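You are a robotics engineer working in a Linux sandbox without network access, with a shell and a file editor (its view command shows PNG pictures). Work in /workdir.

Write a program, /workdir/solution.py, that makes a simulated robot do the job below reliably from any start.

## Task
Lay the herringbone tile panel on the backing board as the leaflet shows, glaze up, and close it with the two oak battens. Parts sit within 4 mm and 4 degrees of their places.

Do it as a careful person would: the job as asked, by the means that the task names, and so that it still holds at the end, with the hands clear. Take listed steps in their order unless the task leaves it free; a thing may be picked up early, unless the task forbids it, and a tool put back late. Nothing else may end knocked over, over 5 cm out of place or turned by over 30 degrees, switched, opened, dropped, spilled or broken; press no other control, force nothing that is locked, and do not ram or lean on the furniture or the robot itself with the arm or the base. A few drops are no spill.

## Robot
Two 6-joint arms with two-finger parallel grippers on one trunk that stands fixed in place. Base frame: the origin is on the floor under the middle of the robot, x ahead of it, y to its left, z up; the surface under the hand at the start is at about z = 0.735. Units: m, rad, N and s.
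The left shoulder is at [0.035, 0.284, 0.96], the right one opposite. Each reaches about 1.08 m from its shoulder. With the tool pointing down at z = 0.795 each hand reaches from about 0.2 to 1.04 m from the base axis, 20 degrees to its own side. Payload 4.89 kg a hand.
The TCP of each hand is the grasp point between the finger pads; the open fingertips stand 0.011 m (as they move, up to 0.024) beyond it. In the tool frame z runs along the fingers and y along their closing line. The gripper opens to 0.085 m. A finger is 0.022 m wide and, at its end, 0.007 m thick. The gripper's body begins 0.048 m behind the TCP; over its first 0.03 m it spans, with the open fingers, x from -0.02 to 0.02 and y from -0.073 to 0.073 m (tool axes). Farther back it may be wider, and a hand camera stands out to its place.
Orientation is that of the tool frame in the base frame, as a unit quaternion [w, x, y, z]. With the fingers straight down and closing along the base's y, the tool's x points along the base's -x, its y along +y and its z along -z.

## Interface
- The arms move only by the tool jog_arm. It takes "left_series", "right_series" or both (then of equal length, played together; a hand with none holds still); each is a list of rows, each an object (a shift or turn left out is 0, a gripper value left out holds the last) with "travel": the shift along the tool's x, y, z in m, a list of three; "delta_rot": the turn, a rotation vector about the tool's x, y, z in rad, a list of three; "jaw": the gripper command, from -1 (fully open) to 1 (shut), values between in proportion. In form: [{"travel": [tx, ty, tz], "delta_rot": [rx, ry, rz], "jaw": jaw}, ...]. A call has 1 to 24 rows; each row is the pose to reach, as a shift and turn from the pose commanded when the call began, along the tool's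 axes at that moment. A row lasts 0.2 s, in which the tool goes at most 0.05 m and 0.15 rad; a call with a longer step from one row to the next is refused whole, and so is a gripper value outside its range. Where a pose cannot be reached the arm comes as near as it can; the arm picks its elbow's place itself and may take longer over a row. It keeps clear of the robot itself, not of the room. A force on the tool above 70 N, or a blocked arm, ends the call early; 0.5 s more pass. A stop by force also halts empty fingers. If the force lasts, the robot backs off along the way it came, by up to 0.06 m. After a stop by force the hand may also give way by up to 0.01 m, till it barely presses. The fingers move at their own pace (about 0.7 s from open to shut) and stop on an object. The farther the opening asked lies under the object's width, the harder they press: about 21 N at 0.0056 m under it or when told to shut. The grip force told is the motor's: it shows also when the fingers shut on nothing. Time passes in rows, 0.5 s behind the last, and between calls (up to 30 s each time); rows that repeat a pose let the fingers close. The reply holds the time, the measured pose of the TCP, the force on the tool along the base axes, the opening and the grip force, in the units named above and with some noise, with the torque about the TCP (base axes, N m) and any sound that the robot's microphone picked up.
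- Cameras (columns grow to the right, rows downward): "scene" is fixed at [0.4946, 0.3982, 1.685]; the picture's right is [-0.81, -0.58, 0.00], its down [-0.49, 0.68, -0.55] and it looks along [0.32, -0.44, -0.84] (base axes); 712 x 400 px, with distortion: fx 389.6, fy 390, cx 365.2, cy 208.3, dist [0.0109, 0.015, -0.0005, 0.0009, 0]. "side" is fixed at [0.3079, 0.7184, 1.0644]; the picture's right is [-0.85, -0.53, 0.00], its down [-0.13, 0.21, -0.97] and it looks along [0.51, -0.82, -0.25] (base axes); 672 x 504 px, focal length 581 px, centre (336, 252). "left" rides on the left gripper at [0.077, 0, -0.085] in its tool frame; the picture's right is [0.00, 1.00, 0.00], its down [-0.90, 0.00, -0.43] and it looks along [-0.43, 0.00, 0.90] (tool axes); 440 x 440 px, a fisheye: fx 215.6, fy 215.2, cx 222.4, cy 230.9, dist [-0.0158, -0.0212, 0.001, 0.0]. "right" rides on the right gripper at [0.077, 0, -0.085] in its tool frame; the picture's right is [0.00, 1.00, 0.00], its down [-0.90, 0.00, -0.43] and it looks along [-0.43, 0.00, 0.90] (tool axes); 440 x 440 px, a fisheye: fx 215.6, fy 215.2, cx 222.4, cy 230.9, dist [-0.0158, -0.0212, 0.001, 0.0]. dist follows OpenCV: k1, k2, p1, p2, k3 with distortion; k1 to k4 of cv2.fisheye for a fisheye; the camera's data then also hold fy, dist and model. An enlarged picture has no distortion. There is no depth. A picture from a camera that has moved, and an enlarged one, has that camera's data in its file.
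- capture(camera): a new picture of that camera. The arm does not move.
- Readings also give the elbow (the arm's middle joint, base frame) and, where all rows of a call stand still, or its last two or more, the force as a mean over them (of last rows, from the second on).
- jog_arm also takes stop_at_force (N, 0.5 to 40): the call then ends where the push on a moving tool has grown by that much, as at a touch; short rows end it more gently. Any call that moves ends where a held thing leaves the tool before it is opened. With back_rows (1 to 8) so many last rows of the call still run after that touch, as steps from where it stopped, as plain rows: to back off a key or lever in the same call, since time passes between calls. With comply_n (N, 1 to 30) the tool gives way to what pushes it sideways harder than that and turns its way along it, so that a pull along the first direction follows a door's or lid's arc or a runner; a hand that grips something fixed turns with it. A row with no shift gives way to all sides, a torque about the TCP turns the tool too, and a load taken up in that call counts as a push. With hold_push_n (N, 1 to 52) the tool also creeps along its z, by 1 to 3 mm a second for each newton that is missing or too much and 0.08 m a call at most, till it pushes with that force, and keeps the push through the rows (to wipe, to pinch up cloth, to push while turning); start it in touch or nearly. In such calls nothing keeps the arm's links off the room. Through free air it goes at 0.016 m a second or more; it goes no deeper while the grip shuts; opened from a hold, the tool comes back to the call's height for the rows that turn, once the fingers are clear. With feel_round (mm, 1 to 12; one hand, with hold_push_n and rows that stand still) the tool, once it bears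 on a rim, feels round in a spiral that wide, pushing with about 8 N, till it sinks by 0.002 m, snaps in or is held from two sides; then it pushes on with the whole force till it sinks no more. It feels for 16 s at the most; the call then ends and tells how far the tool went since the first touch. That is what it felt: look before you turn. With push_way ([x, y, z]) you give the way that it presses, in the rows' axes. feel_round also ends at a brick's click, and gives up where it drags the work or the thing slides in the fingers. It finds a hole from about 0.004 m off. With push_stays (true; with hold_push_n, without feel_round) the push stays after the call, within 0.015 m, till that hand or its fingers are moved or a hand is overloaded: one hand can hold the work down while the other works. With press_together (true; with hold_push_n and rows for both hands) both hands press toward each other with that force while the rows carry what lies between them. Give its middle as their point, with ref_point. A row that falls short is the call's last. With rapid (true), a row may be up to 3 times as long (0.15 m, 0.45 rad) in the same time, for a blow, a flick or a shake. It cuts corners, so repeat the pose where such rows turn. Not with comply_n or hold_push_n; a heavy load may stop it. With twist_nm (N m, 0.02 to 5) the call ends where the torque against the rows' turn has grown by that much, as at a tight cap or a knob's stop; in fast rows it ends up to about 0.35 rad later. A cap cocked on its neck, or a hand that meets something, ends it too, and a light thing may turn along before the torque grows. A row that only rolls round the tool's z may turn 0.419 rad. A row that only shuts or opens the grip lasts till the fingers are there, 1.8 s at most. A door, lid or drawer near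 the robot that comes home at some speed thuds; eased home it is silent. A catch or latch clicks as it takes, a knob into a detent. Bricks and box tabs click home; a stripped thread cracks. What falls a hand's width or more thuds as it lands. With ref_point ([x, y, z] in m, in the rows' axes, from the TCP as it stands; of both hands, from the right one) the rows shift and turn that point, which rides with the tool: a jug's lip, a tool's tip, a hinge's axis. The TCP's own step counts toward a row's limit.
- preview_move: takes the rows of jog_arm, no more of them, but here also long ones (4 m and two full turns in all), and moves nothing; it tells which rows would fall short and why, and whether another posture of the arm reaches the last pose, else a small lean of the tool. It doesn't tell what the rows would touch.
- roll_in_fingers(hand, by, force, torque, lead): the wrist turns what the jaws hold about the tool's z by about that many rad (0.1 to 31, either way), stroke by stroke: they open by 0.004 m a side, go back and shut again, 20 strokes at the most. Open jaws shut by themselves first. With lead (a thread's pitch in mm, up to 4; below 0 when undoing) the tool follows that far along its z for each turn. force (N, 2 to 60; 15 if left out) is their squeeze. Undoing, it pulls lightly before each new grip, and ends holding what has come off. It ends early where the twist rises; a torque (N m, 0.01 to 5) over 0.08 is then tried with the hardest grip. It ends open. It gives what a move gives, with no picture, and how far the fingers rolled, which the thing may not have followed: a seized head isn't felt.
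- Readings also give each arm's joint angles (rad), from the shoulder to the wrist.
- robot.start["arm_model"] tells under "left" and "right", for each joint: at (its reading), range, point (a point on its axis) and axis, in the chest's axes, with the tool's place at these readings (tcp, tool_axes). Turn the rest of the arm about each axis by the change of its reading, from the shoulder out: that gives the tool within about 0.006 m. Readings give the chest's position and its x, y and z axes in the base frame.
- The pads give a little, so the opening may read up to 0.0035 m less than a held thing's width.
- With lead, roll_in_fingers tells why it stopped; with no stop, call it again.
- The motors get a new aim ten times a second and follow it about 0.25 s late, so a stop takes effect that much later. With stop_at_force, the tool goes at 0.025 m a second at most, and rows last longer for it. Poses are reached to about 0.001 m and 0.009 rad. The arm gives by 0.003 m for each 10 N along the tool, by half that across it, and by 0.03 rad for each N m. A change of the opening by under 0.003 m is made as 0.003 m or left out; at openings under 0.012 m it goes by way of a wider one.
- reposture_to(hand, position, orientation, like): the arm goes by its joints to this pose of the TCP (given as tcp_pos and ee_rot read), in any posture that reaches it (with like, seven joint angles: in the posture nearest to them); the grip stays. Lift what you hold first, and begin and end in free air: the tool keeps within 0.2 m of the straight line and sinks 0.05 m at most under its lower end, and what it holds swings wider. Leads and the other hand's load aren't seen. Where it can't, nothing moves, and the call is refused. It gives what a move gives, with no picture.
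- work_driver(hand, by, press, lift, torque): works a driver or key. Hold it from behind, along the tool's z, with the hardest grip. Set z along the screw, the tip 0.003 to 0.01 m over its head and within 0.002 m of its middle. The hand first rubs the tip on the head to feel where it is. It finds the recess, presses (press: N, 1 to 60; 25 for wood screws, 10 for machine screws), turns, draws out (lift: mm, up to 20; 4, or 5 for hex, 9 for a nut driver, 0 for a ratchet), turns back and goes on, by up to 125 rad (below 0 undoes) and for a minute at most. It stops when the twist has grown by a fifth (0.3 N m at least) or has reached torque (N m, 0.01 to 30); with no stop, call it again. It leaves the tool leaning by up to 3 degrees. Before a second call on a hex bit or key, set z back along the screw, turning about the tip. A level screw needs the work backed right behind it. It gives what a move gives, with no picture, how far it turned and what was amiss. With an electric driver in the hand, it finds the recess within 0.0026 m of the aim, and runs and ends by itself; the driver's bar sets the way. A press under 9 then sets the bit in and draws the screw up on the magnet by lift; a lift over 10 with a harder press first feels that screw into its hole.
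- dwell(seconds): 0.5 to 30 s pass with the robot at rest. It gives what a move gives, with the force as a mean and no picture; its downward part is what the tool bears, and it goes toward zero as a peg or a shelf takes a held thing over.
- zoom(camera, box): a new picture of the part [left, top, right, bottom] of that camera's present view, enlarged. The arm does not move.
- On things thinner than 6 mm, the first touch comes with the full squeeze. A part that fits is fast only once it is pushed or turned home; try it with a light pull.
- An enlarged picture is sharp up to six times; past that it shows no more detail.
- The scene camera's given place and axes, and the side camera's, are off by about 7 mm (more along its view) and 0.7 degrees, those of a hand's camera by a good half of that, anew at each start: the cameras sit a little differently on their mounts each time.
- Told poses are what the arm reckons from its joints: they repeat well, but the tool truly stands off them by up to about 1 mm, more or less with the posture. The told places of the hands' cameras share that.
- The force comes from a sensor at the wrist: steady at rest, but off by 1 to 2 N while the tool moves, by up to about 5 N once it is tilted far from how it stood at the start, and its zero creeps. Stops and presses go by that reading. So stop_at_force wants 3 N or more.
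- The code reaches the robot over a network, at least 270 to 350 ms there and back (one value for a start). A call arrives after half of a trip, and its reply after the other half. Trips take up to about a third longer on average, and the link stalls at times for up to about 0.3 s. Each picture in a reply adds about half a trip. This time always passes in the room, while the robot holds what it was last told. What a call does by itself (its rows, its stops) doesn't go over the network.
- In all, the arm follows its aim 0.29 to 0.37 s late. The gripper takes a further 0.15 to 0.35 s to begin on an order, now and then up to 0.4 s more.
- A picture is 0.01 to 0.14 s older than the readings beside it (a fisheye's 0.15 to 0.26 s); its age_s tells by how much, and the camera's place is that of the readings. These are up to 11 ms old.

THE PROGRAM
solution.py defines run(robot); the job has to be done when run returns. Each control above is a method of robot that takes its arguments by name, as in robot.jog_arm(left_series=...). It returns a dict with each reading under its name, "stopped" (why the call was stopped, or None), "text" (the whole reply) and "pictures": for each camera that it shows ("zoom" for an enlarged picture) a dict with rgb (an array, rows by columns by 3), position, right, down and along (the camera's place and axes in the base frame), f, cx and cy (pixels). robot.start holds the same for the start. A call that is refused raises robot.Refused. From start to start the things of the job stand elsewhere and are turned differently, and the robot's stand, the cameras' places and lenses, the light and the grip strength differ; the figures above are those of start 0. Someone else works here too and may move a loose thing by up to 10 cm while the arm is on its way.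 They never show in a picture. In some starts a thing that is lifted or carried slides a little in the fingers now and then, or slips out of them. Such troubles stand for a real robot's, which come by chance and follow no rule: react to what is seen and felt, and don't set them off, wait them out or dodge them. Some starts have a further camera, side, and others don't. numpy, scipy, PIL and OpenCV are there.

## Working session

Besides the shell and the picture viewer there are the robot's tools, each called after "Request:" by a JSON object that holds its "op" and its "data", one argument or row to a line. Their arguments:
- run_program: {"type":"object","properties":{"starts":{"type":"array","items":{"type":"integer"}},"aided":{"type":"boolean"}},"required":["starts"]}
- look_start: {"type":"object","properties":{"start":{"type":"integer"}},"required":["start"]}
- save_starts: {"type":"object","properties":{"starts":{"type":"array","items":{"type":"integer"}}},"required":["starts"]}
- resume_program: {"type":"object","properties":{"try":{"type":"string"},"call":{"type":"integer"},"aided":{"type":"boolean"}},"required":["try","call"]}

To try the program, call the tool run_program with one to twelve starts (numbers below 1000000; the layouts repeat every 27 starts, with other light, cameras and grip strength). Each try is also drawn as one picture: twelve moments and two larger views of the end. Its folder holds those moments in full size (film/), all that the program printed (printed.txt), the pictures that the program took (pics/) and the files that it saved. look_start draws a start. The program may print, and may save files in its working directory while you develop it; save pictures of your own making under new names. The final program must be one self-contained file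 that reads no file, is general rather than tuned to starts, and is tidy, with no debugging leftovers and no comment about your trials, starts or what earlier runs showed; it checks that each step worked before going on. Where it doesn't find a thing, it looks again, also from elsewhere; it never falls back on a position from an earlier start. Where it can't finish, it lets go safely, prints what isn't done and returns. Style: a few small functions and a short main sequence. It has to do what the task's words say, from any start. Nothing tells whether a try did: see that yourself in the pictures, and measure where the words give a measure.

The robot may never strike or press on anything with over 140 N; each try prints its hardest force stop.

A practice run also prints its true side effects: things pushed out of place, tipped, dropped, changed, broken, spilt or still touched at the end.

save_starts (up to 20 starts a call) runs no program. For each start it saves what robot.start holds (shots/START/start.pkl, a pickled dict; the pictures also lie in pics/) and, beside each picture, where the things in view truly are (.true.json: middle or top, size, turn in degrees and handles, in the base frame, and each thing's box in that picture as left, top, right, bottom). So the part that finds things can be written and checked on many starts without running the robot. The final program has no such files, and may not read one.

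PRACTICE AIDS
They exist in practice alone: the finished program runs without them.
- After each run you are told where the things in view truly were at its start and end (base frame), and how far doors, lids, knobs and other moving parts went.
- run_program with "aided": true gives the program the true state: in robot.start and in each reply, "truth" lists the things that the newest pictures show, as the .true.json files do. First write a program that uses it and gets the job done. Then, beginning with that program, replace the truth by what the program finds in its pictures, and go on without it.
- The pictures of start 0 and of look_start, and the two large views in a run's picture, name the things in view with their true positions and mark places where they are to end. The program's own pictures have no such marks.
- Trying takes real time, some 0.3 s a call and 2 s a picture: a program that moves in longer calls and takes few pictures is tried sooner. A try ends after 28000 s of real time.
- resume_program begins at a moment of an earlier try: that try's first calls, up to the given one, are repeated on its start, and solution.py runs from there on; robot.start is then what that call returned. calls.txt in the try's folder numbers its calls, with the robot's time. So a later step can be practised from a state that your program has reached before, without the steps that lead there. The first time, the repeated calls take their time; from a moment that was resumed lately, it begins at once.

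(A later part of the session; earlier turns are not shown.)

```bash
cd /workdir; cat src/d_job.py
```

```text
# ---------------------------------------------------------------- what lies where, and what can go where

def with_fingers(box):
    """The ground that the shut fingers cover when they hold a box by its middle."""
    return boxes(box, box[..., 2], 0.022, box[..., 4] + 0.014)


class Bench:
    """The board, the loose parts and the places that are filled, as last seen."""

    def __init__(self, board):
        self.board, self.loose, self.laid, self.top = board, [], [], None

    def where(self, place):
        return to_world(self.board, place.box)

    def obstacles(self, base, without=None):
        """The boxes that stand in the way of a part that lies at this height."""
        fixed = [SLAB, LEAFLET] if base < FLOOR else RAILS + PEGS + [place.box for place in self.laid]
        loose = [part.box for part in self.loose if part is not without and part.top > base + 0.002]
        return loose + list(to_world(self.board, fixed)) * (base <= FLOOR)

    def on_table(self, spots):
        """Whether boxes lie within the ground that the parts took up at first."""
        return self.top.find_simplex(spots[..., :2]) >= 0

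    def notice(self, hand, view, middle, half, bases=(TABLE, FLOOR)):
        """Take in the loose parts that a picture shows near a point, and return them."""
        seen, slab = [], to_world(self.board, SLAB)
        for base in bases:
            if base > TABLE and clearance(np.r_[middle[:2], 0, 0, 0], slab) > half:
                continue
            expected = [part for part in self.loose if part.base == base and apart(part.box, middle) < half]
            taken = self.obstacles(base)[-2 if base == TABLE else -6 - len(self.laid):][:None if base > TABLE else 1]
            for part in find_parts(view, middle, half, base, hand.grey, expected):
                borne = base == TABLE or clearance(part.box * [1, 1, 1, 0, 0], slab) < 0
                if borne and clearance(part.box, taken + [other.box for other in seen]) > -0.005:
                    seen.append(part)
        self.loose = [part for part in self.loose if clearance(part.box, [new.box for new in seen]) > -0.005] + seen
        return seen

    def grasp(self, part):
        """The yaw of the hand that leaves most room beside the fingers, and that room."""
        yaws = wrap(part.box[2] + np.arange(0, np.pi - 0.1, part.period), np.pi)
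        rooms = clearance(with_fingers(boxes(part.box, yaws, *part.box[3:])), self.obstacles(part.base, part))
        best = np.argmax(np.minimum(rooms, 0.012) - 0.001 * abs(yaws))
        return yaws[best], rooms[best]

    def slides_home(self, spots, place, part):
        """Whether tiles at these spots of the board have a free way to a place."""
        home = self.where(place)
        way = home + np.linspace(0.2, 1, 5).reshape(5, *[1] * spots.ndim) * (spots - home) * [1, 1, 0, 0, 0]
        return clearance(way, self.obstacles(FLOOR, part)).min(0) > -0.0005

    def landing(self, hand, part, place):
        """Where a hand can set a tile down beside its place, and how high it must hold it."""
        offsets = grid(np.r_[2:20, 20:100:4], np.arange(2, 20)).reshape(-1, 2) / 1000
        yaws = place.box[2] + np.arange(0, np.pi - 0.1, place.period)
        local = boxes(place.box[:2] - offsets, yaws[:, None], *place.box[3:]).reshape(-1, 5)
        spots, others = to_world(self.board, local), self.obstacles(FLOOR, part)
        usable = hand.reaches(spots) & (abs(local[:, :2]) < SLAB[3:] / 2 - 0.02).all(1) & self.slides_home(spots, place, part)
        room, hold = clearance(spots, others), DEEP
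        if place is not TILE_PLACES[-1]:
            room = np.minimum(room, clearance(with_fingers(spots), others) - 0.002)
        else:
            hold = SHALLOW
        score = np.where(usable & (room > 0.0028), np.minimum(room, 0.005) - 0.1 * apart(local, place.box), -1)
        return (Part(part.colour, spots[score.argmax()]), hold) if score.max() > -1 else None

    def free_spot(self, part, hands, liking):
        """The best liked spot of the table, clear of everything, that these hands reach."""
        xy = grid(np.arange(0.5, 1, 0.01), np.arange(-0.7, 0.7, 0.01)).reshape(-1, 2)
        spots = boxes(xy, np.array([[0], [np.pi / 2]]), *part.box[3:]).reshape(-1, 5)
        spots = spots[self.on_table(spots) & np.all([hand.reaches(spots, spare=0.008) for hand in hands], 0)]
        others = self.obstacles(TABLE, part)
        room = np.minimum(clearance(spots, others), clearance(with_fingers(spots), others) - 0.002)
        score = np.where(room > 0.006, np.minimum(room, 0.02) + 0.03 * liking(spots), -1)
        return Part(part.colour, spots[score.argmax()], TABLE) if score.max() > -1 else None

    def drag_goal(self, hand, part):
        """The nearest spot to which a part can be slid in a straight line and then be gripped."""
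        lengths, angles = np.arange(0, 0.26, 0.005), np.radians(np.arange(0, 360, 10))
        xy = part.box[:2] + lengths[:, None, None] * np.c_[np.cos(angles), np.sin(angles)]
        spots, others = boxes(xy, *part.box[2:]), self.obstacles(part.base, part)
        margins = np.minimum(0.005, [clearance(part.box, other) - 0.0005 for other in others])
        free = np.logical_and.accumulate(np.all([clearance(spots, other) > margin for other, margin in zip(others, margins)], 0))
        room = np.max([clearance(with_fingers(spots + [0, 0, yaw, 0, 0]), others) for yaw in np.arange(0, 3, part.period)], 0)
        good = free & (room > 0.009) & hand.reaches(xy, spare=0.008) & self.on_table(spots)
        cost = np.where(good, lengths[:, None] - 2 * np.minimum(clearance(spots, others), 0.02), 1)
        return spots.reshape(-1, 5)[cost.argmin()] if good.any() else None


# ---------------------------------------------------------------- the work

class Fitter:
    """The robot at its bench."""

    def __init__(self, robot):
        self.hands = [Hand(robot, "right"), Hand(robot, "left")]
        self.hand, self.bench = self.hands[0], None

    def use(self, hand):
        for other in self.hands:
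            if other is not hand:
                other.park()
        self.hand = hand
        return hand

    def nearest_hand(self, xy):
        return min(self.hands, key=lambda hand: apart(hand.base, xy))

    def locate_board(self):
        for x, y in (0.86, -0.06), (0.82, -0.2), (0.84, 0.08), (0.9, -0.1), (0.75, 0):
            middle = np.array([x, y])
            hand = self.use(self.hands[int(y > 0)])
            board = find_board(hand.look_at(middle, 0.2, 0), middle)
            if board is not None:
                return board
        raise Stuck("the backing board was not found")

    def survey(self, hand, shift=0.0):
        """Look over the hand's side of the table, true up its camera, and note the parts."""
        bench, views = self.bench, []
        self.use(hand)
        for x, y, back, yaw in SURVEY:
            spot = bench.board[:2] + [x + shift / 2, hand.sign * (y + shift)]
            views.append((hand.look_at(spot, back, -hand.sign * yaw), spot))
        if not hand.grey.any():
            hand.grey = np.median(views[0][0].face(bench.board, FLOOR, 0.04)[0], 0)
            for _ in range(2):
                sightings = [(view, part) for view, spot in views for part in find_parts(view, spot, 0.22, TABLE, hand.grey)]
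                hand.mount = find_mount(sightings, hand.mount)
                for view, _ in views:
                    view.remount(hand.mount)
            bench.board = fit_board(views[0][0], bench.board, (0.009, 0.005, 0.003))[0]
        for view, spot in views:
            bench.notice(hand, view, spot, 0.22, (TABLE, FLOOR, FLOOR + THICK)[:3 if bench.top else 1])

    def missing(self):
        wanted = [place.kind for place in TILE_PLACES + BATTEN_PLACES if place not in self.bench.laid]
        return Counter(wanted) - Counter(part.kind for part in self.bench.loose)

    def take_stock(self):
        self.bench = bench = Bench(self.locate_board())
        for shift in 0, 0.08:
            for hand in self.hands:
                if not shift or self.missing():
                    self.survey(hand, shift)
        ground = [to_world(bench.board, SLAB)] + [part.box for part in bench.loose]
        bench.top = Delaunay(np.concatenate([corners(box) for box in ground] if False else [corners(ground[0])] + [box[None, :2] for box in ground]))
        log('STOCK', bench.board[:3] * 1000, self.missing(), [(p.kind, p.box[:2] * 1000) for p in bench.loose])  #D
        DEV['stock'] = (bench.board.copy(), [(p.colour, p.box.copy()) for p in bench.loose])  #D

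    def find_again(self, hand, part, yaw=None):
        """Look at a part from close by, and return it as it lies now."""
        view = self.use(hand).look_at(part.box[:2], 0.08 if part.colour != "oak" else 0.11, yaw)
        for new in self.bench.notice(hand, view, part.box[:2], 0.13, sorted({TABLE, FLOOR, part.base})):
            if new.kind == part.kind and apart(new.box, part.box) < 0.008 and abs(wrap(new.box[2] - part.box[2], part.period)) < 0.2:
                log('found', new.kind, (new.box - part.box)[:2] * 1000)  #D
                return new
        if part in self.bench.loose:
            self.bench.loose.remove(part)
        raise Mishap("the part is not where it was")

    def pick(self, hand, part, hold):
        """Grip a part by its sides, with the fingertips `hold` above its underside, and lift it."""
        part = self.find_again(hand, part, self.bench.grasp(part)[0])
        yaw, room = self.bench.grasp(part)
        if room < 0.0035:
            raise Mishap("there is no room for the fingers")
        yaw = hand.aim[3] + wrap(yaw - hand.aim[3], np.pi)
        hand.travel(hand.stance(part.box, max(TRAVEL, part.top + 0.012), yaw), part.box[4] + min(room, 0.016))
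        if hand.lower(part.base + hold):
            raise Mishap("the fingers met something")
        hand.grip(0)
        if abs(hand.gap - part.box[4] + 0.001) > 0.003:
            hand.grip(min(hand.gap + 0.006, hand.OPEN))
            raise Mishap("the fingers did not get the part")
        self.bench.loose.remove(part)
        hand.held, hand.hold = part, hold
        hand.rise()

    def line_up(self, hand, goal, aside=(0, 0)):
        """Bring the held part over a goal by sight. Returns the hand's height when the part touches down."""
        bench, part = self.bench, hand.held
        local = to_local(bench.board, goal.box)
        yaw = hand.aim[3] + wrap(goal.box[2] - hand.aim[3], np.pi)
        hand.travel(hand.stance(goal.box[:2] + aside, TRAVEL, wrap(yaw, 1.5 * np.pi) if abs(yaw) > 2.3 and False else yaw - np.pi * np.sign(yaw) * (abs(yaw) > 2)))
        view, top = hand.look(), hand.tip[2] - hand.hold + THICK
        if goal.base == FLOOR:
            bench.board, support = fit_board(view, bench.board)
            log('board', bench.board[:3] * 1000, support)  #D
            goal.box = to_world(bench.board, local)
        box, rise, support = fit_box(view, boxes(hand.tip, hand.aim[3], *part.box[3:]), top, (0.008, 0.004, 0.002), 0.005)
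        log('held', to_local(np.r_[hand.tip[:2], hand.aim[3]], box)[:3] * 1000, 'rise %.1f' % (rise * 1000), support)  #D
        wanted = np.r_[goal.box[:2], box[2] + wrap(goal.box[2] - box[2], np.pi)]
        x, y, yaw = to_world(wanted, to_local(box, np.r_[hand.tip[:2], hand.aim[3]]))
        hand.travel(np.r_[x, y, TRAVEL, yaw, 0, 0])
        return goal.base + hand.hold - rise

    def release(self, hand, goal):
        hand.grip(goal.box[4] + 0.005)
        hand.held = None
        self.bench.loose.append(goal)
        hand.rise()

    def put(self, hand, goal):
        """Set the held part down. Held by its upper half, it is let go just above its neighbours."""
        for _ in range(3):
            down = self.line_up(hand, goal)
            if hand.hold == SHALLOW and goal.base == FLOOR:
                if not hand.lower(FLOOR + THICK + 0.001):
                    return self.release(hand, goal)
            elif hand.lower(goal.base - 0.002) and hand.tip[2] < down + 0.008:
                return self.release(hand, goal)
        raise Mishap("the part does not go down")

    def slide(self, hand, part, goal):
        """Press a fingertip on a part and take it along to a goal."""
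        lean = max(hand.least_lean(box, part.top) for box in (part.box, goal))
        twist = np.clip(wrap(goal[2] - part.box[2], part.period), -0.5, 0.5)
        start = hand.stance(part.box, part.top, lean=lean)
        start[:3] += 0.011 * np.array([np.cos(start[3]) * np.cos(lean), np.sin(start[3]) * np.cos(lean), np.sin(lean)]) * (lean > 0)
        hand.travel(start + [0, 0, 0.018, 0, 0, 0], 0)
        if hand.gap > 0.002:
            hand.grip(0)
        free = hand.force[2]
        if not hand.lower(start[2] - 0.005) or hand.tip[2] > start[2] + 0.006:
            raise Mishap("the fingertip did not find the part's top")
        for _ in range(3):
            if hand.force[2] - free < 2.5:
                hand.to_height(hand.aim[2] - 0.001)
        spin, before = turn(twist), hand.tip[:2]
        wanted = goal[:2] + spin @ (before - part.box[:2])
        end = np.r_[hand.aim[:2] + wanted - before, hand.aim[2], hand.aim[3] + twist, spin @ hand.aim[4:]]
        if not hand.move(end, step=0.005, feel=10) and apart(hand.tip, wanted) > 0.0006:
            hand.move(np.r_[hand.aim[:2] + wanted - hand.tip[:2], hand.aim[2:]])
        part.box = np.r_[part.box[:2] + goal[:2] - part.box[:2] + hand.tip[:2] - wanted, part.box[2] + twist, part.box[3:]]
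        hand.to_height(start[2] + 0.03)

    def offsets(self, hand, part, place):
        """Measure a part on the board: how far each corner lies toward the rails from where it belongs."""
        bench = self.bench
        view = hand.look_at(part.box[:2], 0.11)
        bench.board, board_support = fit_board(view, bench.board)
        box, _, support = fit_box(view, part.box, part.top, (0.005, 0.003, 0.002))
        log('board', bench.board[:3] * 1000, board_support, 'part moved', (box - part.box)[:3] * 1000, support, colours_of(view, box, part.top, hand.grey))  #D
        if part.colour not in colours_of(view, box, part.top, hand.grey) or min(support[::2].max(), support[1::2].max()) < 0.6:
            raise Mishap("the part is not where it should be")
        part.box, local = box, to_local(bench.board, box)
        local[2] = place.box[2] + wrap(local[2] - place.box[2], place.period)
        log('OFF', place.kind, (local - place.box)[:3] * 1000, true_off(part, place))  #D
        return corners(local) - corners(place.box)

    def slide_home(self, part, place):
        """Slide a tile to its place, a hair toward the rails, so that it leaves room for what follows."""
        hand = self.use(self.hand if self.hand.reaches(self.bench.where(place), lean=0.4) else self.nearest_hand(part.box))
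        for attempt in range(7):
            off = self.offsets(hand, part, place)
            if off.min() > -0.0005 - 0.0002 * attempt and off.max() < 0.0028:
                self.bench.loose.remove(part)
                return self.bench.laid.append(place)
            inward = -0.003 if abs(off).max() > 0.025 else 0.001
            self.slide(hand, part, to_world(self.bench.board, place.box + [inward, inward, 0, 0, 0]))
        raise Mishap("the tile does not slide home")

    def next_move(self, part, place):
        """What brings a part nearer to its place: a cost and the step, or None."""
        bench = self.bench
        if part.base == FLOOR and place.colour != "oak" and apart(part.box, bench.where(place)) < 0.12:
            if abs(wrap(part.box[2] - bench.where(place)[2], part.period)) < 0.3 and bench.slides_home(part.box, place, part):
                return -1, lambda: self.slide_home(part, place)
        cost = -0.5 * (part.base > TABLE) + 0.1 * part.box[0]
        pickers = [hand for hand in self.hands if hand.reaches(part.box) and bench.grasp(part)[1] > 0.005]
        if place.colour == "oak":
            layers = {hand: (place, SHALLOW) for hand in self.hands if hand.reaches(bench.where(place))}
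        else:
            layers = {hand: landing for hand in self.hands if (landing := bench.landing(hand, part, place))}
        for hand in pickers:
            if hand in layers:
                goal, hold = layers[hand]
                if place.colour == "oak":
                    return cost, lambda: self.peg_on(hand, part, place)
                return cost + apart(goal.box, bench.where(place)), lambda: self.carry(hand, part, goal, hold)
        if pickers and layers:
            spot = bench.free_spot(part, self.hands, lambda spots: -apart(spots, part.box))
            return spot and (cost + 1, lambda: self.carry(pickers[0], part, spot))
        hand = self.nearest_hand(part.box)
        goal = None if pickers else bench.drag_goal(hand, part)
        return None if goal is None else (cost + 1.5, lambda: self.drag(hand, part))

    def carry(self, hand, part, goal, hold=DEEP):
        log('CARRY', hand.side, part.kind, part.box[:3] * 1000, '->', goal.box[:3] * 1000, goal.base)  #D
        self.pick(hand, part, hold)
        self.put(hand, goal)

    def drag(self, hand, part):
        log('DRAG', hand.side, part.kind, part.box[:3] * 1000)  #D
        part = self.find_again(hand, part)
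        goal = self.bench.drag_goal(hand, part)
        if goal is not None:
            self.slide(hand, part, goal)

    def make_room(self, wanted):
        """Move the part that lies nearest to a hemmed-in one out of its way."""
        bench, hand = self.bench, self.nearest_hand(wanted.box)
        log('ROOM', wanted.kind, wanted.box[:3] * 1000)  #D
        ahead = wanted.box[:2] + 0.05 * (hand.base - wanted.box[:2])
        for part in sorted((part for part in bench.loose if part is not wanted), key=lambda part: clearance(np.r_[ahead, 0, 0, 0], part.box)):
            hand = self.nearest_hand(part.box)
            if hand.reaches(part.box) and bench.grasp(part)[1] > 0.005:
                spot = bench.free_spot(part, [hand], lambda spots: np.minimum(apart(spots, wanted.box), 0.4))
                if spot and apart(spot.box, part.box) > 0.05:
                    return self.carry(hand, part, spot)
            elif bench.drag_goal(hand, part) is not None:
                return self.drag(hand, part)
        raise Stuck("no way was found to fetch it")

    def peg_on(self, hand, part, place):
        """Lower a batten onto its pegs and press it home."""
        bench = self.bench
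        log('PEG', hand.side, part.kind, part.box[:3] * 1000)  #D
        self.pick(hand, part, SHALLOW)
        goal = Part("oak", bench.where(place))
        for outward in 0.0007, 0.0012, 0.0002, 0.0018:
            goal.box = to_world(bench.board, place.box - [outward, outward, 0, 0, 0])
            self.line_up(hand, goal, to_world(bench.board * [0, 0, 1, 0, 0], [0.025, 0.025] * (abs(place.box[:2]) > 0.1)))
            if not hand.lower(FLOOR + THICK + 0.0015, 8) or hand.tip[2] < FLOOR + THICK + 0.004:
                break
        else:
            raise Mishap("the batten does not go onto its pegs")
        self.release(hand, goal)
        for peg in (peg for peg in to_world(bench.board, PEGS) if clearance(peg, goal.box) < 0):
            spot = goal.box[:2] + 0.75 * (peg[:2] - goal.box[:2])
            hand.travel(hand.stance(spot, TRAVEL + 0.005, hand.aim[3]), 0)
            hand.lower(FLOOR + THICK - 0.008, 15)
            log('PRESSED %.1f' % ((hand.tip[2] - FLOOR - THICK) * 1000))  #D
        off = self.offsets(hand, goal, place)
        bench.loose.remove(goal)
        bench.laid.append(place)

    def recover(self):
        """Put down what is still held, and look where the hand was."""
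        hand, bench = self.hand, self.bench
        spot = hand.tip[:2]
        hand.rise()
        if hand.held and hand.gap > 0.01:
            goal = bench.free_spot(hand.held, [hand], lambda spots: -apart(spots, spot))
            hand.travel(hand.stance(goal.box, TRAVEL, wrap(goal.box[2], np.pi + 0.1)))
            hand.lower(TABLE)
            self.release(hand, goal)
        hand.held = None
        bench.notice(hand, hand.look_at(spot, 0.16), spot, 0.18, (TABLE, FLOOR, FLOOR + THICK))

    def lay(self, place):
        """Work on one place until its part sits in it."""
        bench, searches = self.bench, iter([0, 0.08, -0.12])
        for _ in range(20):
            try:
                parts = [part for part in bench.loose if part.kind == place.kind]
                moves = [move for part in parts if (move := self.next_move(part, place))]
                if moves:
                    min(moves, key=lambda move: move[0])[1]()
                elif parts:
                    self.make_room(min(parts, key=lambda part: part.box[0]))
                elif (shift := next(searches, None)) is None:
                    raise Stuck("its part was not found")
                else:
                    for hand in self.hands:
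                        self.survey(hand, shift)
            except Mishap as mishap:
                log('MISHAP', mishap)  #D
                self.recover()
            if place in bench.laid:
                return
        raise Stuck("it failed again and again")


def run(robot):
    fitter = Fitter(robot)
    try:
        fitter.take_stock()
        for place in TILE_PLACES + BATTEN_PLACES:
            log('PLACE', (TILE_PLACES + BATTEN_PLACES).index(place), place.kind)  #D
            fitter.lay(place)
    except (Stuck, Mishap, robot.Refused) as reason:
        print("Not done:", reason)
    for hand in fitter.hands:
        hand.park()
```

```bash
cd /workdir; ls runs; ls runs/011_start0; cat off.py; sed -n 1,140p runs/011_start0/log.txt | cut -c1-200
```

```text
002_start1
004_start0
005_start0
006_start0
007_start0
008_start0
008_start1
008_start2
008_start3
009_start0
010_start0
010_start1
010_start2
010_start3
010_start4
010_start5
010_start6
010_start7
010_start8
011_start0
011_start1
calls.txt
data.pkl
film
film.png
log.txt
pics
printed.txt
solution.py
import pickle, sys, glob, time, numpy as np, cv2
from mont import mont
src=''.join(open(f'/workdir/src/{f}.py').read() for f in ('a_geometry','b_vision','c_hand','d_job','dev') if glob.glob(f'/workdir/src/{f}.py'))
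import types; S=types.ModuleType('S'); sys.modules['S']=S; exec(compile(src,'S','exec'),S.__dict__)
globals().update({k:v for k,v in S.__dict__.items() if not k.startswith('__')})
def load(run):
    D=pickle.load(open(f'/workdir/runs/{run}/data.pkl','rb'))
    return D
def view(p,mount=None):
    q=dict(p['pic']); q['rgb']=cv2.imdecode(q['rgb'],1)[...,::-1]
    return View(q,p['tcp'],p['tool'],p['gap'],p['mount'] if mount is None else mount)
def tparts(T):
    return [Part(t['name'].split()[1],np.r_[t['centre'][:2],np.radians(t['yaw']),round(t['size'][0]/.04)*.04-.0008,.0392],t['centre'][2]-.009) for t in T if 'tile' in t['name']]
def draw(v,mid,half,z,res,bxs=(),labels=None,gain=1.):
    steps=np.arange(-round(half/res),round(half/res)+1)*res
    xy=np.stack(np.meshgrid(mid[0]-steps,mid[1]-steps,indexing='ij'),-1); rgb,ok=v.sample(xy,z)
    im=np.clip(rgb*gain*(0.6+0.4*ok[...,None])+~ok[...,None]*[40,0,0],0,255).astype(np.uint8)[...,::-1].copy()
    for i,b in enumerate(bxs):
        P=((xy[0,0]-corners(b))/res)[:,::-1]
        cv2.polylines(im,[np.int32(P*16)],True,(255,0,0),1,cv2.LINE_AA,4)
        if labels: cv2.putText(im,str(labels[i]),tuple(np.int32(P.mean(0)-[8,-4]).tolist()),0,.45,(0,0,255))
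    return im
   2.4 c1    mv l [499.6 480.1 950.5] err [-0.4  0.1  0.5] yaw 0.00 lean 0.00 gap None 0.0851 f [ 0.1 -0.3  0.3] q3 2.09 
   4.8 c2    mv r [841.7 -68.4 952.8] err [-0.1 -0.2  0.8] yaw 0.00 lean 0.10 gap 0.085 0.0851 f [-0.7  0.4  0.1] q3 0.73 
   4.8 c3    pic 0
   7.2 c4    mv r [ 788.7 -139.   912.7] err [-0.1  0.  -0.3] yaw 0.00 lean 0.00 gap 0.085 0.0851 f [-0.5  0.4  0.1] q3 1.06 
   7.2 c5    pic 1
  10.4 c6    mv r [ 719.1 -418.9  913.2] err [0.3 0.2 0.2] yaw 0.00 lean 0.00 gap 0.085 0.0851 f [ 0.   0.5 -0.1] q3 1.54 
  10.4 c7    pic 2
  13.0 c8    mv r [ 878.7 -418.7  913.1] err [-0.1  0.3  0.1] yaw 0.00 lean 0.00 gap 0.085 0.0851 f [-0.8  0.4  0.2] q3 0.87 
  13.0 c9    pic 3
  15.1 c10    mv r [ 990.5 -438.3  910.8] err [0.3 0.1 0.4] yaw 0.00 lean 0.18 gap 0.085 0.0851 f [-0.5  1.  -1.2] q3 0.41 
  15.1 c11    pic 4
  19.2 c12    mv r [ 819.  -389.5  863.4] err [ 0.1 -0.5  0.4] yaw 1.60 lean 0.00 gap 0.085 0.0851 f [ 0.4 -0.3 -0.6] q3 1.23 
  19.2 c13    pic 5
  22.4 c14    mv r [ 779.  -368.9  862.5] err [ 0.2  0.1 -0.5] yaw 2.60 lean 0.00 gap 0.085 0.0851 f [-0.3  0.3 -0.1] q3 1.38 
  22.4 c15    pic 6
  28.6 c16    mv r [ 794.4 -384.8  863.2] err [-4.4  4.2  0.2] yaw -1.60 lean 0.00 gap 0.085 0.0851 f [-0.3 -0.1 -0.1] q3 1.32 
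  31.0 c17    mv r [ 798.8 -389.3  862.4] err [-0.  -0.3 -0.6] yaw -1.60 lean 0.00 gap 0.085 0.0851 f [-0.4  0.2 -0.4] q3 1.30 
  31.0 c18    pic 7
  31.0 c18 mount [-1.7  1.4 -1.2  4.7  6.8  4.6] n 36 mad 0.12405537746734696
  31.0 c18 mount [-1.8  1.6 -1.3  4.5  6.4  4.9] n 36 mad 0.12686626076147123
  54.2 c19    mv r [ 500.  -480.3  950. ] err [-0.  -0.3  0. ] yaw 0.00 lean 0.00 gap None 0.0851 f [ 0.2  0.4 -0.1] q3 2.09 
  58.5 c20    mv l [789.7 -45.  912.1] err [-0.8 -0.2 -0.9] yaw -0.00 lean 0.00 gap 0.085 0.0851 f [-0.1 -0.3 -0.2] q3 0.55 
  58.5 c21    pic 8
  61.6 c22    mv l [720.8 235.5 912.9] err [ 0.4  0.2 -0.1] yaw -0.00 lean 0.00 gap 0.085 0.0851 f [-0.4 -0.3 -0.2] q3 1.45 
  61.6 c23    pic 9
  64.1 c24    mv l [880.1 235.7 913.6] err [-0.4  0.5  0.6] yaw -0.00 lean 0.00 gap 0.085 0.0851 f [-0.6 -0.2  0. ] q3 0.73 
  64.1 c25    pic 10
  66.2 c26    mv l [985.1 261.3 909.4] err [-0.9  0.2  0.2] yaw -0.00 lean 0.22 gap 0.085 0.0851 f [-0.6  0.   0.5] q3 0.46 
  66.2 c27    pic 11
  70.6 c28    mv l [819.9 205.6 863.3] err [-0.5  0.4  0.3] yaw -1.60 lean 0.00 gap 0.085 0.0851 f [ 0.  -0.4  0.4] q3 1.09 
  70.6 c29    pic 12
  73.7 c30    mv l [780.4 185.4 863.6] err [-0.1  0.1  0.6] yaw -2.60 lean 0.00 gap 0.085 0.0851 f [-0.1  0.2 -0.1] q3 1.23 
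  73.7 c31    pic 13
  80.0 c32    mv l [795.4 201.1 863.1] err [-5.  -4.1  0.1] yaw 1.60 lean 0.00 gap 0.085 0.0851 f [-0.5  0.1 -0.1] q3 1.18 
  82.3 c33    mv l [800.1 205.1 863.4] err [-0.4 -0.1  0.4] yaw 1.60 lean 0.00 gap 0.085 0.0851 f [-0.5 -0.1  0.2] q3 1.17 
  82.3 c34    pic 14
  82.3 c34 mount [ 1.2  2.9  4.5 -3.4 -3.7  7.7] n 31 mad 0.12063135965317828
  82.3 c34 mount [ 1.1  3.   4.6 -4.  -4.4  8.1] n 39 mad 0.13406335205039682
 103.9 c35    mv l [499.5 479.9 950.5] err [-0.5 -0.1  0.5] yaw 0.00 lean 0.00 gap None 0.0851 f [-0.3  0.1  0.1] q3 2.09 
 107.9 c36    mv r [ 829.5 -227.3  912.9] err [ 0.  -1.3 -0.1] yaw 0.00 lean 0.00 gap 0.085 0.0851 f [ 0.  -0.3 -0.2] q3 1.00 
 107.9 c37    pic 15
 111.8 c38    mv r [ 759.8 -505.9  912.7] err [ 0.3  0.1 -0.3] yaw 0.00 lean 0.00 gap 0.085 0.0851 f [0.  0.1 0.1] q3 1.38 
 111.8 c39    pic 16
 115.3 c40    mv r [ 919.8 -506.9  912.9] err [ 0.3 -0.9 -0.1] yaw 0.00 lean 0.00 gap 0.085 0.0851 f [ 0.2 -0.1 -0.1] q3 0.57 
 115.3 c41    pic 17
 118.2 c42    mv r [1012.7 -521.4  905.6] err [ 0.2 -0.3 -0.2] yaw 0.00 lean 0.30 gap 0.085 0.0851 f [-0.3  1.5 -1. ] q3 0.49 
 118.2 c43    pic 18
 122.5 c44    mv r [ 859.2 -476.   863.6] err [-0.3  0.1  0.6] yaw 1.60 lean 0.00 gap 0.085 0.0851 f [0.1 0.4 0.2] q3 1.03 
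 122.5 c45    pic 19
 125.6 c46    mv r [ 819.5 -456.1  863.3] err [ 0.  -0.   0.3] yaw 2.60 lean 0.00 gap 0.085 0.0851 f [-0.1  0.6 -0.2] q3 1.22 
 125.6 c47    pic 20
 131.9 c48    mv r [ 834.9 -471.8  862.8] err [-4.6  4.2 -0.2] yaw -1.60 lean 0.00 gap 0.085 0.0851 f [-0.1  0.8  0. ] q3 1.15 
 134.3 c49    mv r [ 839.6 -475.8  863. ] err [0.1 0.3 0. ] yaw -1.60 lean 0.00 gap 0.085 0.0851 f [0.  0.3 0.1] q3 1.13 
 134.3 c50    pic 21
 145.1 c51    mv r [ 499.9 -480.3  950.1] err [-0.1 -0.3  0.1] yaw 0.00 lean 0.00 gap None 0.0851 f [ 0.3  0.1 -0.3] q3 2.09 
 149.7 c52    mv l [829.4  34.3 913.1] err [-0.1  0.4  0.1] yaw -0.00 lean 0.00 gap 0.085 0.0851 f [-0.4  0.2  0.3] q3 0.59 
 149.7 c53    pic 22
 153.7 c54    mv l [758.9 313.9 913.7] err [-0.6 -0.   0.7] yaw -0.00 lean 0.00 gap 0.085 0.0851 f [ 0.1 -0.1  0. ] q3 1.37 
 153.7 c55    pic 23
 157.0 c56    mv l [918.9 314.6 912.8] err [-0.6  0.7 -0.2] yaw -0.00 lean 0.00 gap 0.085 0.0851 f [-0.4 -0.2  0.2] q3 0.55 
 157.0 c57    pic 24
 160.0 c58    mv l [1015.   337.5  907.1] err [-0.4 -0.3  0.3] yaw -0.00 lean 0.28 gap 0.085 0.0851 f [-0.5 -0.1  0.1] q3 0.41 
 160.0 c59    pic 25
 164.3 c60    mv l [859.4 283.4 864. ] err [-0.1 -0.5  1. ] yaw -1.60 lean 0.00 gap 0.085 0.0851 f [ 0.1 -0.3 -0.1] q3 0.98 
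 164.3 c61    pic 26
 167.4 c62    mv l [819.  263.9 863.8] err [-0.5 -0.   0.8] yaw -2.60 lean 0.00 gap 0.085 0.0851 f [-0.4 -0.2  0.1] q3 1.15 
 167.4 c63    pic 27
 173.7 c64    mv l [834.7 279.1 863.4] err [-4.8 -4.8  0.4] yaw 1.60 lean 0.00 gap 0.085 0.0851 f [-0.3 -0.3  0.2] q3 1.10 
 176.1 c65    mv l [839.4 283.7 863.5] err [-0.1 -0.2  0.5] yaw 1.60 lean 0.00 gap 0.085 0.0851 f [-0.1 -0.4  0. ] q3 1.08 
 176.1 c66    pic 28
 176.1 c66 STOCK [849.5 -96.    2.4] Counter({('oak', 15): 1}) [(('oak', 10), array([ 617.2, -170.3])), (('cream', 2), array([1086.8, -370.5])), (('cream', 6), array([ 663.5, -319.5])), (('green', 6),
 176.1 c66 PLACE 0 ('cream', 2)
 176.1 c66 CARRY left ('cream', 2) [876.7 183.3  69.1] -> [ 869.2   19.  1573.2] 0.749
 186.6 c67    mv l [876.4 183.4 833. ] err [-0.3  0.1  0. ] yaw 0.07 lean 0.00 gap 0.085 0.0851 f [-0.4  0.1  0.1] q3 0.79 
 186.6 c68    pic 29
 186.6 c68 found ('cream', 2) [0.5 0.2]
 189.7 c69    mv l [876.7 183.5 787.2] err [-0.5 -0.   0.2] yaw 0.07 lean 0.00 gap 0.053391891682286266 0.0532 f [-0.1  0.   0.5] q3 0.84 
 194.8 c70    mv l [877.  183.5 737.2] err [-0.2 -0.   0.2] yaw 0.07 lean 0.00 gap None 0.0532 f [-0.3 -0.2  0.6] q3 0.86 
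 197.0 c71    mv l [877.  183.6 737.3] err [-0.2  0.1  0.3] yaw 0.07 lean 0.00 gap 0 0.0391 f [-0.3 -0.2  0.7] q3 0.86 
 198.4 c72    mv l [876.8 183.8 787.2] err [-0.4  0.3  0.2] yaw 0.07 lean 0.00 gap None 0.0391 f [-0.5 -0.1 -0.6] q3 0.84 
 201.5 c73    mv l [868.2  19.5 787.2] err [-1.   0.4  0.2] yaw 1.57 lean 0.00 gap None 0.0391 f [ 0.1  0.  -0.1] q3 0.43 
 201.5 c74    pic 30
 201.5 c74 board [849.5 -96.    2.8] [0.5 0.  0.5 0. ]
 201.5 c74 held [-1.3 -0.   5.1] rise 1.5 [1. 0. 1. 0.]
 203.3 c75    mv l [868.4  19.8 787.1] err [-0.8 -0.6  0.1] yaw 1.57 lean 0.00 gap None 0.0391 f [ 0.   0.2 -0.3] q3 0.43 
 207.8 c76    mv l [868.7  20.4 751.5] err [-0.5  0.1  4.5] yaw 1.57 lean 0.00 gap None 0.0391 f [-0.5  0.   0.2] q3 0.47 touch
 209.3 c77    mv l [868.7  20.4 751.5] err [-0.5  0.   0. ] yaw 1.57 lean 0.00 gap 0.044199999999999996 0.0445 f [-0.6 -0.1  0.3] q3 0.47 
 210.7 c78    mv l [868.6  20.3 786.5] err [-0.6 -0.  -0.5] yaw 1.57 lean 0.00 gap None 0.0445 f [ 0.  -0.1  0.3] q3 0.43 
 215.0 c79    mv l [858.9  23.8 862.4] err [-0.4 -0.1 -0. ] yaw -0.46 lean 0.10 gap 0.085 0.0851 f [ 0.  -0.4  0.2] q3 0.67 
 215.0 c80    pic 31
 215.0 c80 board [849.5 -94.8   2.3] [0.1 1.  0.9 0. ] part moved [-1.3  1.7 -3.5] [1. 1. 1. 1.] ['cream']
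 215.0 c80 OFF ('cream', 2) [-61.4  -4.5  -3. ] truth-seen [1.1 0.3] tilt 0
 217.6 c81    mv l [877.1  16.2 786.4] err [-0.4  0.3 -0.6] yaw -0.46 lean 0.18 gap 0 0.0 f [-0.7  0.1  0.5] q3 0.76 
 220.7 c82    mv l [876.9  16.4 768.8] err [-0.6  0.5  4.8] yaw -0.46 lean 0.18 gap None 0.0 f [-0.2 -0.1  1.7] q3 0.77 touch
 221.8 c83    mv l [876.8  16.4 768.8] err [-0.7  0.5  1. ] yaw -0.46 lean 0.18 gap None 0.0 f [ 0.  -0.3  3. ] q3 0.77 
 225.2 c84    mv l [935.1  17.7 768.4] err [-0.8  0.1  0.6] yaw -0.46 lean 0.18 gap None 0.0 f [-1.8  0.3  3.3] q3 0.26 
 226.3 c85    mv l [935.1  17.9 798.3] err [-0.8  0.3 -0.7] yaw -0.46 lean 0.18 gap None 0.0 f [-0.2 -0.3 -0.2] q3 0.22 
 228.3 c86    mv l [909.4  29.6 861.4] err [-0.8  0.3 -0.2] yaw -0.43 lean 0.16 gap 0.085 0.0847 f [-0.3  0.  -0.1] q3 0.45 
 228.3 c87    pic 32
 228.3 c87 board [849.7 -95.    0.5] [0.2 0.9 0.7 0. ] part moved [-1.5  0.2 -2.1] [1. 1. 1. 1.] ['cream']
 228.3 c87 OFF ('cream', 2) [-5.1 -2.9 -0.3] truth-seen [ 0.4 -0.1] tilt 0
 230.8 c88    mv l [933.7  17.6 786.7] err [-0.7 -0.  -0.5] yaw -0.43 lean 0.20 gap 0 0.0 f [-0.6 -0.1  0.2] q3 0.35 
 233.8 c89    mv l [933.4  17.6 768.9] err [-1.  -0.   4.7] yaw -0.43 lean 0.20 gap None 0.0 f [-0.4 -0.2  1.3] q3 0.36 touch
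 235.0 c90    mv l [933.6  17.6 768.9] err [-0.8 -0.   1. ] yaw -0.43 lean 0.20 gap None 0.0 f [ 0.2 -0.3  2.4] q3 0.36 
 236.2 c91    mv l [933.5  17.6 768.9] err [-0.9 -0.   2. ] yaw -0.43 lean 0.20 gap None 0.0 f [-0.1 -0.1  4.8] q3 0.36 
 237.5 c92    mv l [939.   21.1 768.8] err [-1.4 -0.5  1.9] yaw -0.43 lean 0.20 gap None 0.0 f [-2.4 -2.2  4.8] q3 0.31 
 238.7 c93    mv l [939.8  21.6 768.8] err [-1.2 -0.5  1.9] yaw -0.43 lean 0.20 gap None 0.0 f [-2.7 -1.5  4.3] q3 0.30 
 239.9 c94    mv l [940.1  22.4 797.6] err [-0.8  0.3 -1.6] yaw -0.43 lean 0.20 gap None 0.0 f [-0.1  0.  -0.1] q3 0.27 
 241.2 c95    mv l [912.1  35.  860.8] err [-0.9  0.8 -0.4] yaw -0.42 lean 0.18 gap 0.085 0.0808 f [-0.3  0.7  0.2] q3 0.49 
 242.4 c96    mv l [912.5  34.  860.8] err [-0.5 -0.2 -0.4] yaw -0.42 lean 0.18 gap 0.085 0.0851 f [-0.3 -0.2  0.1] q3 0.48 
 242.4 c97    pic 33
 242.4 c97 board [849.9 -94.6   0.9] [0.2 0.9 0.4 0. ] part moved [-0.7 -0.8 -1.3] [1. 1. 1. 1.] ['cream']
 242.4 c97 OFF ('cream', 2) [ 0.4 -0.2 -1.7] truth-seen [-0.2  0.7] tilt 0
 242.4 c97 PLACE 1 ('green', 6)
 242.4 c97 CARRY right ('green', 6) [ 665.2 -493.7  372.7] -> [ 893.9  -69.6 1571.7] 0.749
 248.2 c98    mv l [499.5 480.4 950.6] err [-0.5  0.4  0.6] yaw 0.00 lean 0.00 gap None 0.0851 f [-0.2 -0.4 -0.2] q3 2.09 
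 250.3 c99    mv r [ 665.4 -493.5  833.2] err [0.2 0.3 0.2] yaw 0.37 lean 0.00 gap 0.085 0.0851 f [-0.2  0.5  0.3] q3 1.78 
 250.3 c100    pic 34
 250.3 c100 found ('green', 6) [0.5 0.2]
 253.3 c101    mv r [ 666.5 -493.6  787.5] err [ 0.8 -0.   0.5] yaw 0.37 lean 0.00 gap 0.0552 0.0553 f [ 0.2 -0.2 -0.3] q3 1.81 
 258.5 c102    mv r [ 667.2 -493.7  737.7] err [ 1.5 -0.1  0.7] yaw 0.37 lean 0.00 gap None 0.0553 f [ 0.4 -0.1 -0.4] q3 1.83 
 260.7 c103    mv r [ 667.2 -493.6  737.9] err [ 1.5 -0.   0.9] yaw 0.37 lean 0.00 gap 0 0.0395 f [ 0.6 -0.3 -0.1] q3 1.83 
 262.1 c104    mv r [ 666.5 -493.7  788. ] err [ 0.8 -0.1  1. ] yaw 0.37 lean 0.00 gap None 0.0395 f [ 0.1  0.1 -1.7] q3 1.81 
 265.8 c105    mv r [893.3 -69.3 786.3] err [-0.6  0.3 -0.7] yaw 1.57 lean 0.00 gap None 0.0395 f [-0.7  0.2 -2.2] q3 0.42 
 265.8 c106    pic 35
 265.8 c106 board [850.5 -94.6  11.5] [0.5 0.  0.4 0. ]
 265.8 c106 held [-1.  -0.8 -7.5] rise -0.1 [0.  0.4 1.  0.4]
 267.6 c107    mv r [893.7 -68.  786.7] err [ 0.3  0.1 -0.3] yaw 1.59 lean 0.00 gap None 0.0395 f [-0.6  0.5 -1.7] q3 0.41 
 272.0 c108    mv r [893.8 -68.2 751.9] err [ 0.4 -0.1  4.9] yaw 1.59 lean 0.00 gap None 0.0395 f [ 0.1 -0.2 -0.2] q3 0.45 touch
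 274.0 c109    mv r [893.7 -68.2 751.9] err [ 0.3 -0.1  0. ] yaw 1.59 lean 0.00 gap 0.044199999999999996 0.0441 f [ 0.  -0.3 -0.3] q3 0.45 
 275.1 c110    mv r [893.5 -68.  786.2] err [ 0.1  0.1 -0.8] yaw 1.59 lean 0.00 gap None 0.0441 f [-0.3 -0.2 -0.8] q3 0.41 
 278.2 c111    mv r [883.6 -72.9 862.6] err [-0.6  0.5  0.2] yaw 0.40 lean 0.10 gap 0.085 0.0851 f [ 0.4  0.7 -0.6] q3 0.66 
 278.2 c112    pic 36
 278.2 c112 board [850.6 -94.7   3. ] [0.2 0.1 0.8 0.8] part moved [ 0.3 -0.2  4.9] [1. 1. 1. 1.] ['green']
 278.2 c112 OFF ('green', 6) [-36.  -14.7  13.3] truth-seen [-0.6 -0.7] tilt 0
 280.8 c113    mv r [904.5 -65.1 786. ] err [-0.1 -0.1 -0.5] yaw 0.40 lean 0.14 gap 0 0.0 f [-0.5  0.7 -0.1] q3 0.66 
 283.9 c114    mv r [904.7 -65.5 768.5] err [ 0.1 -0.5  5. ] yaw 0.40 lean 0.14 gap None 0.0 f [-0.4  0.4 -0.4] q3 0.67 touch
 285.1 c115    mv r [904.6 -65.5 768.4] err [ 0.  -0.5  0.9] yaw 0.40 lean 0.14 gap None 0.0 f [0.1 0.4 1.6] q3 0.67 
 286.3 c116    mv r [904.6 -65.5 768.4] err [ 0.  -0.5  1.9] yaw 0.40 lean 0.14 gap None 0.0 f [-0.3  0.3  4.1] q3 0.67 
 288.8 c117    mv r [936.2 -53.5 768.6] err [-1.4 -0.1  2.1] yaw 0.38 lean 0.14 gap None 0.0 f [-2.2 -0.7  4.8] q3 0.31 
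```

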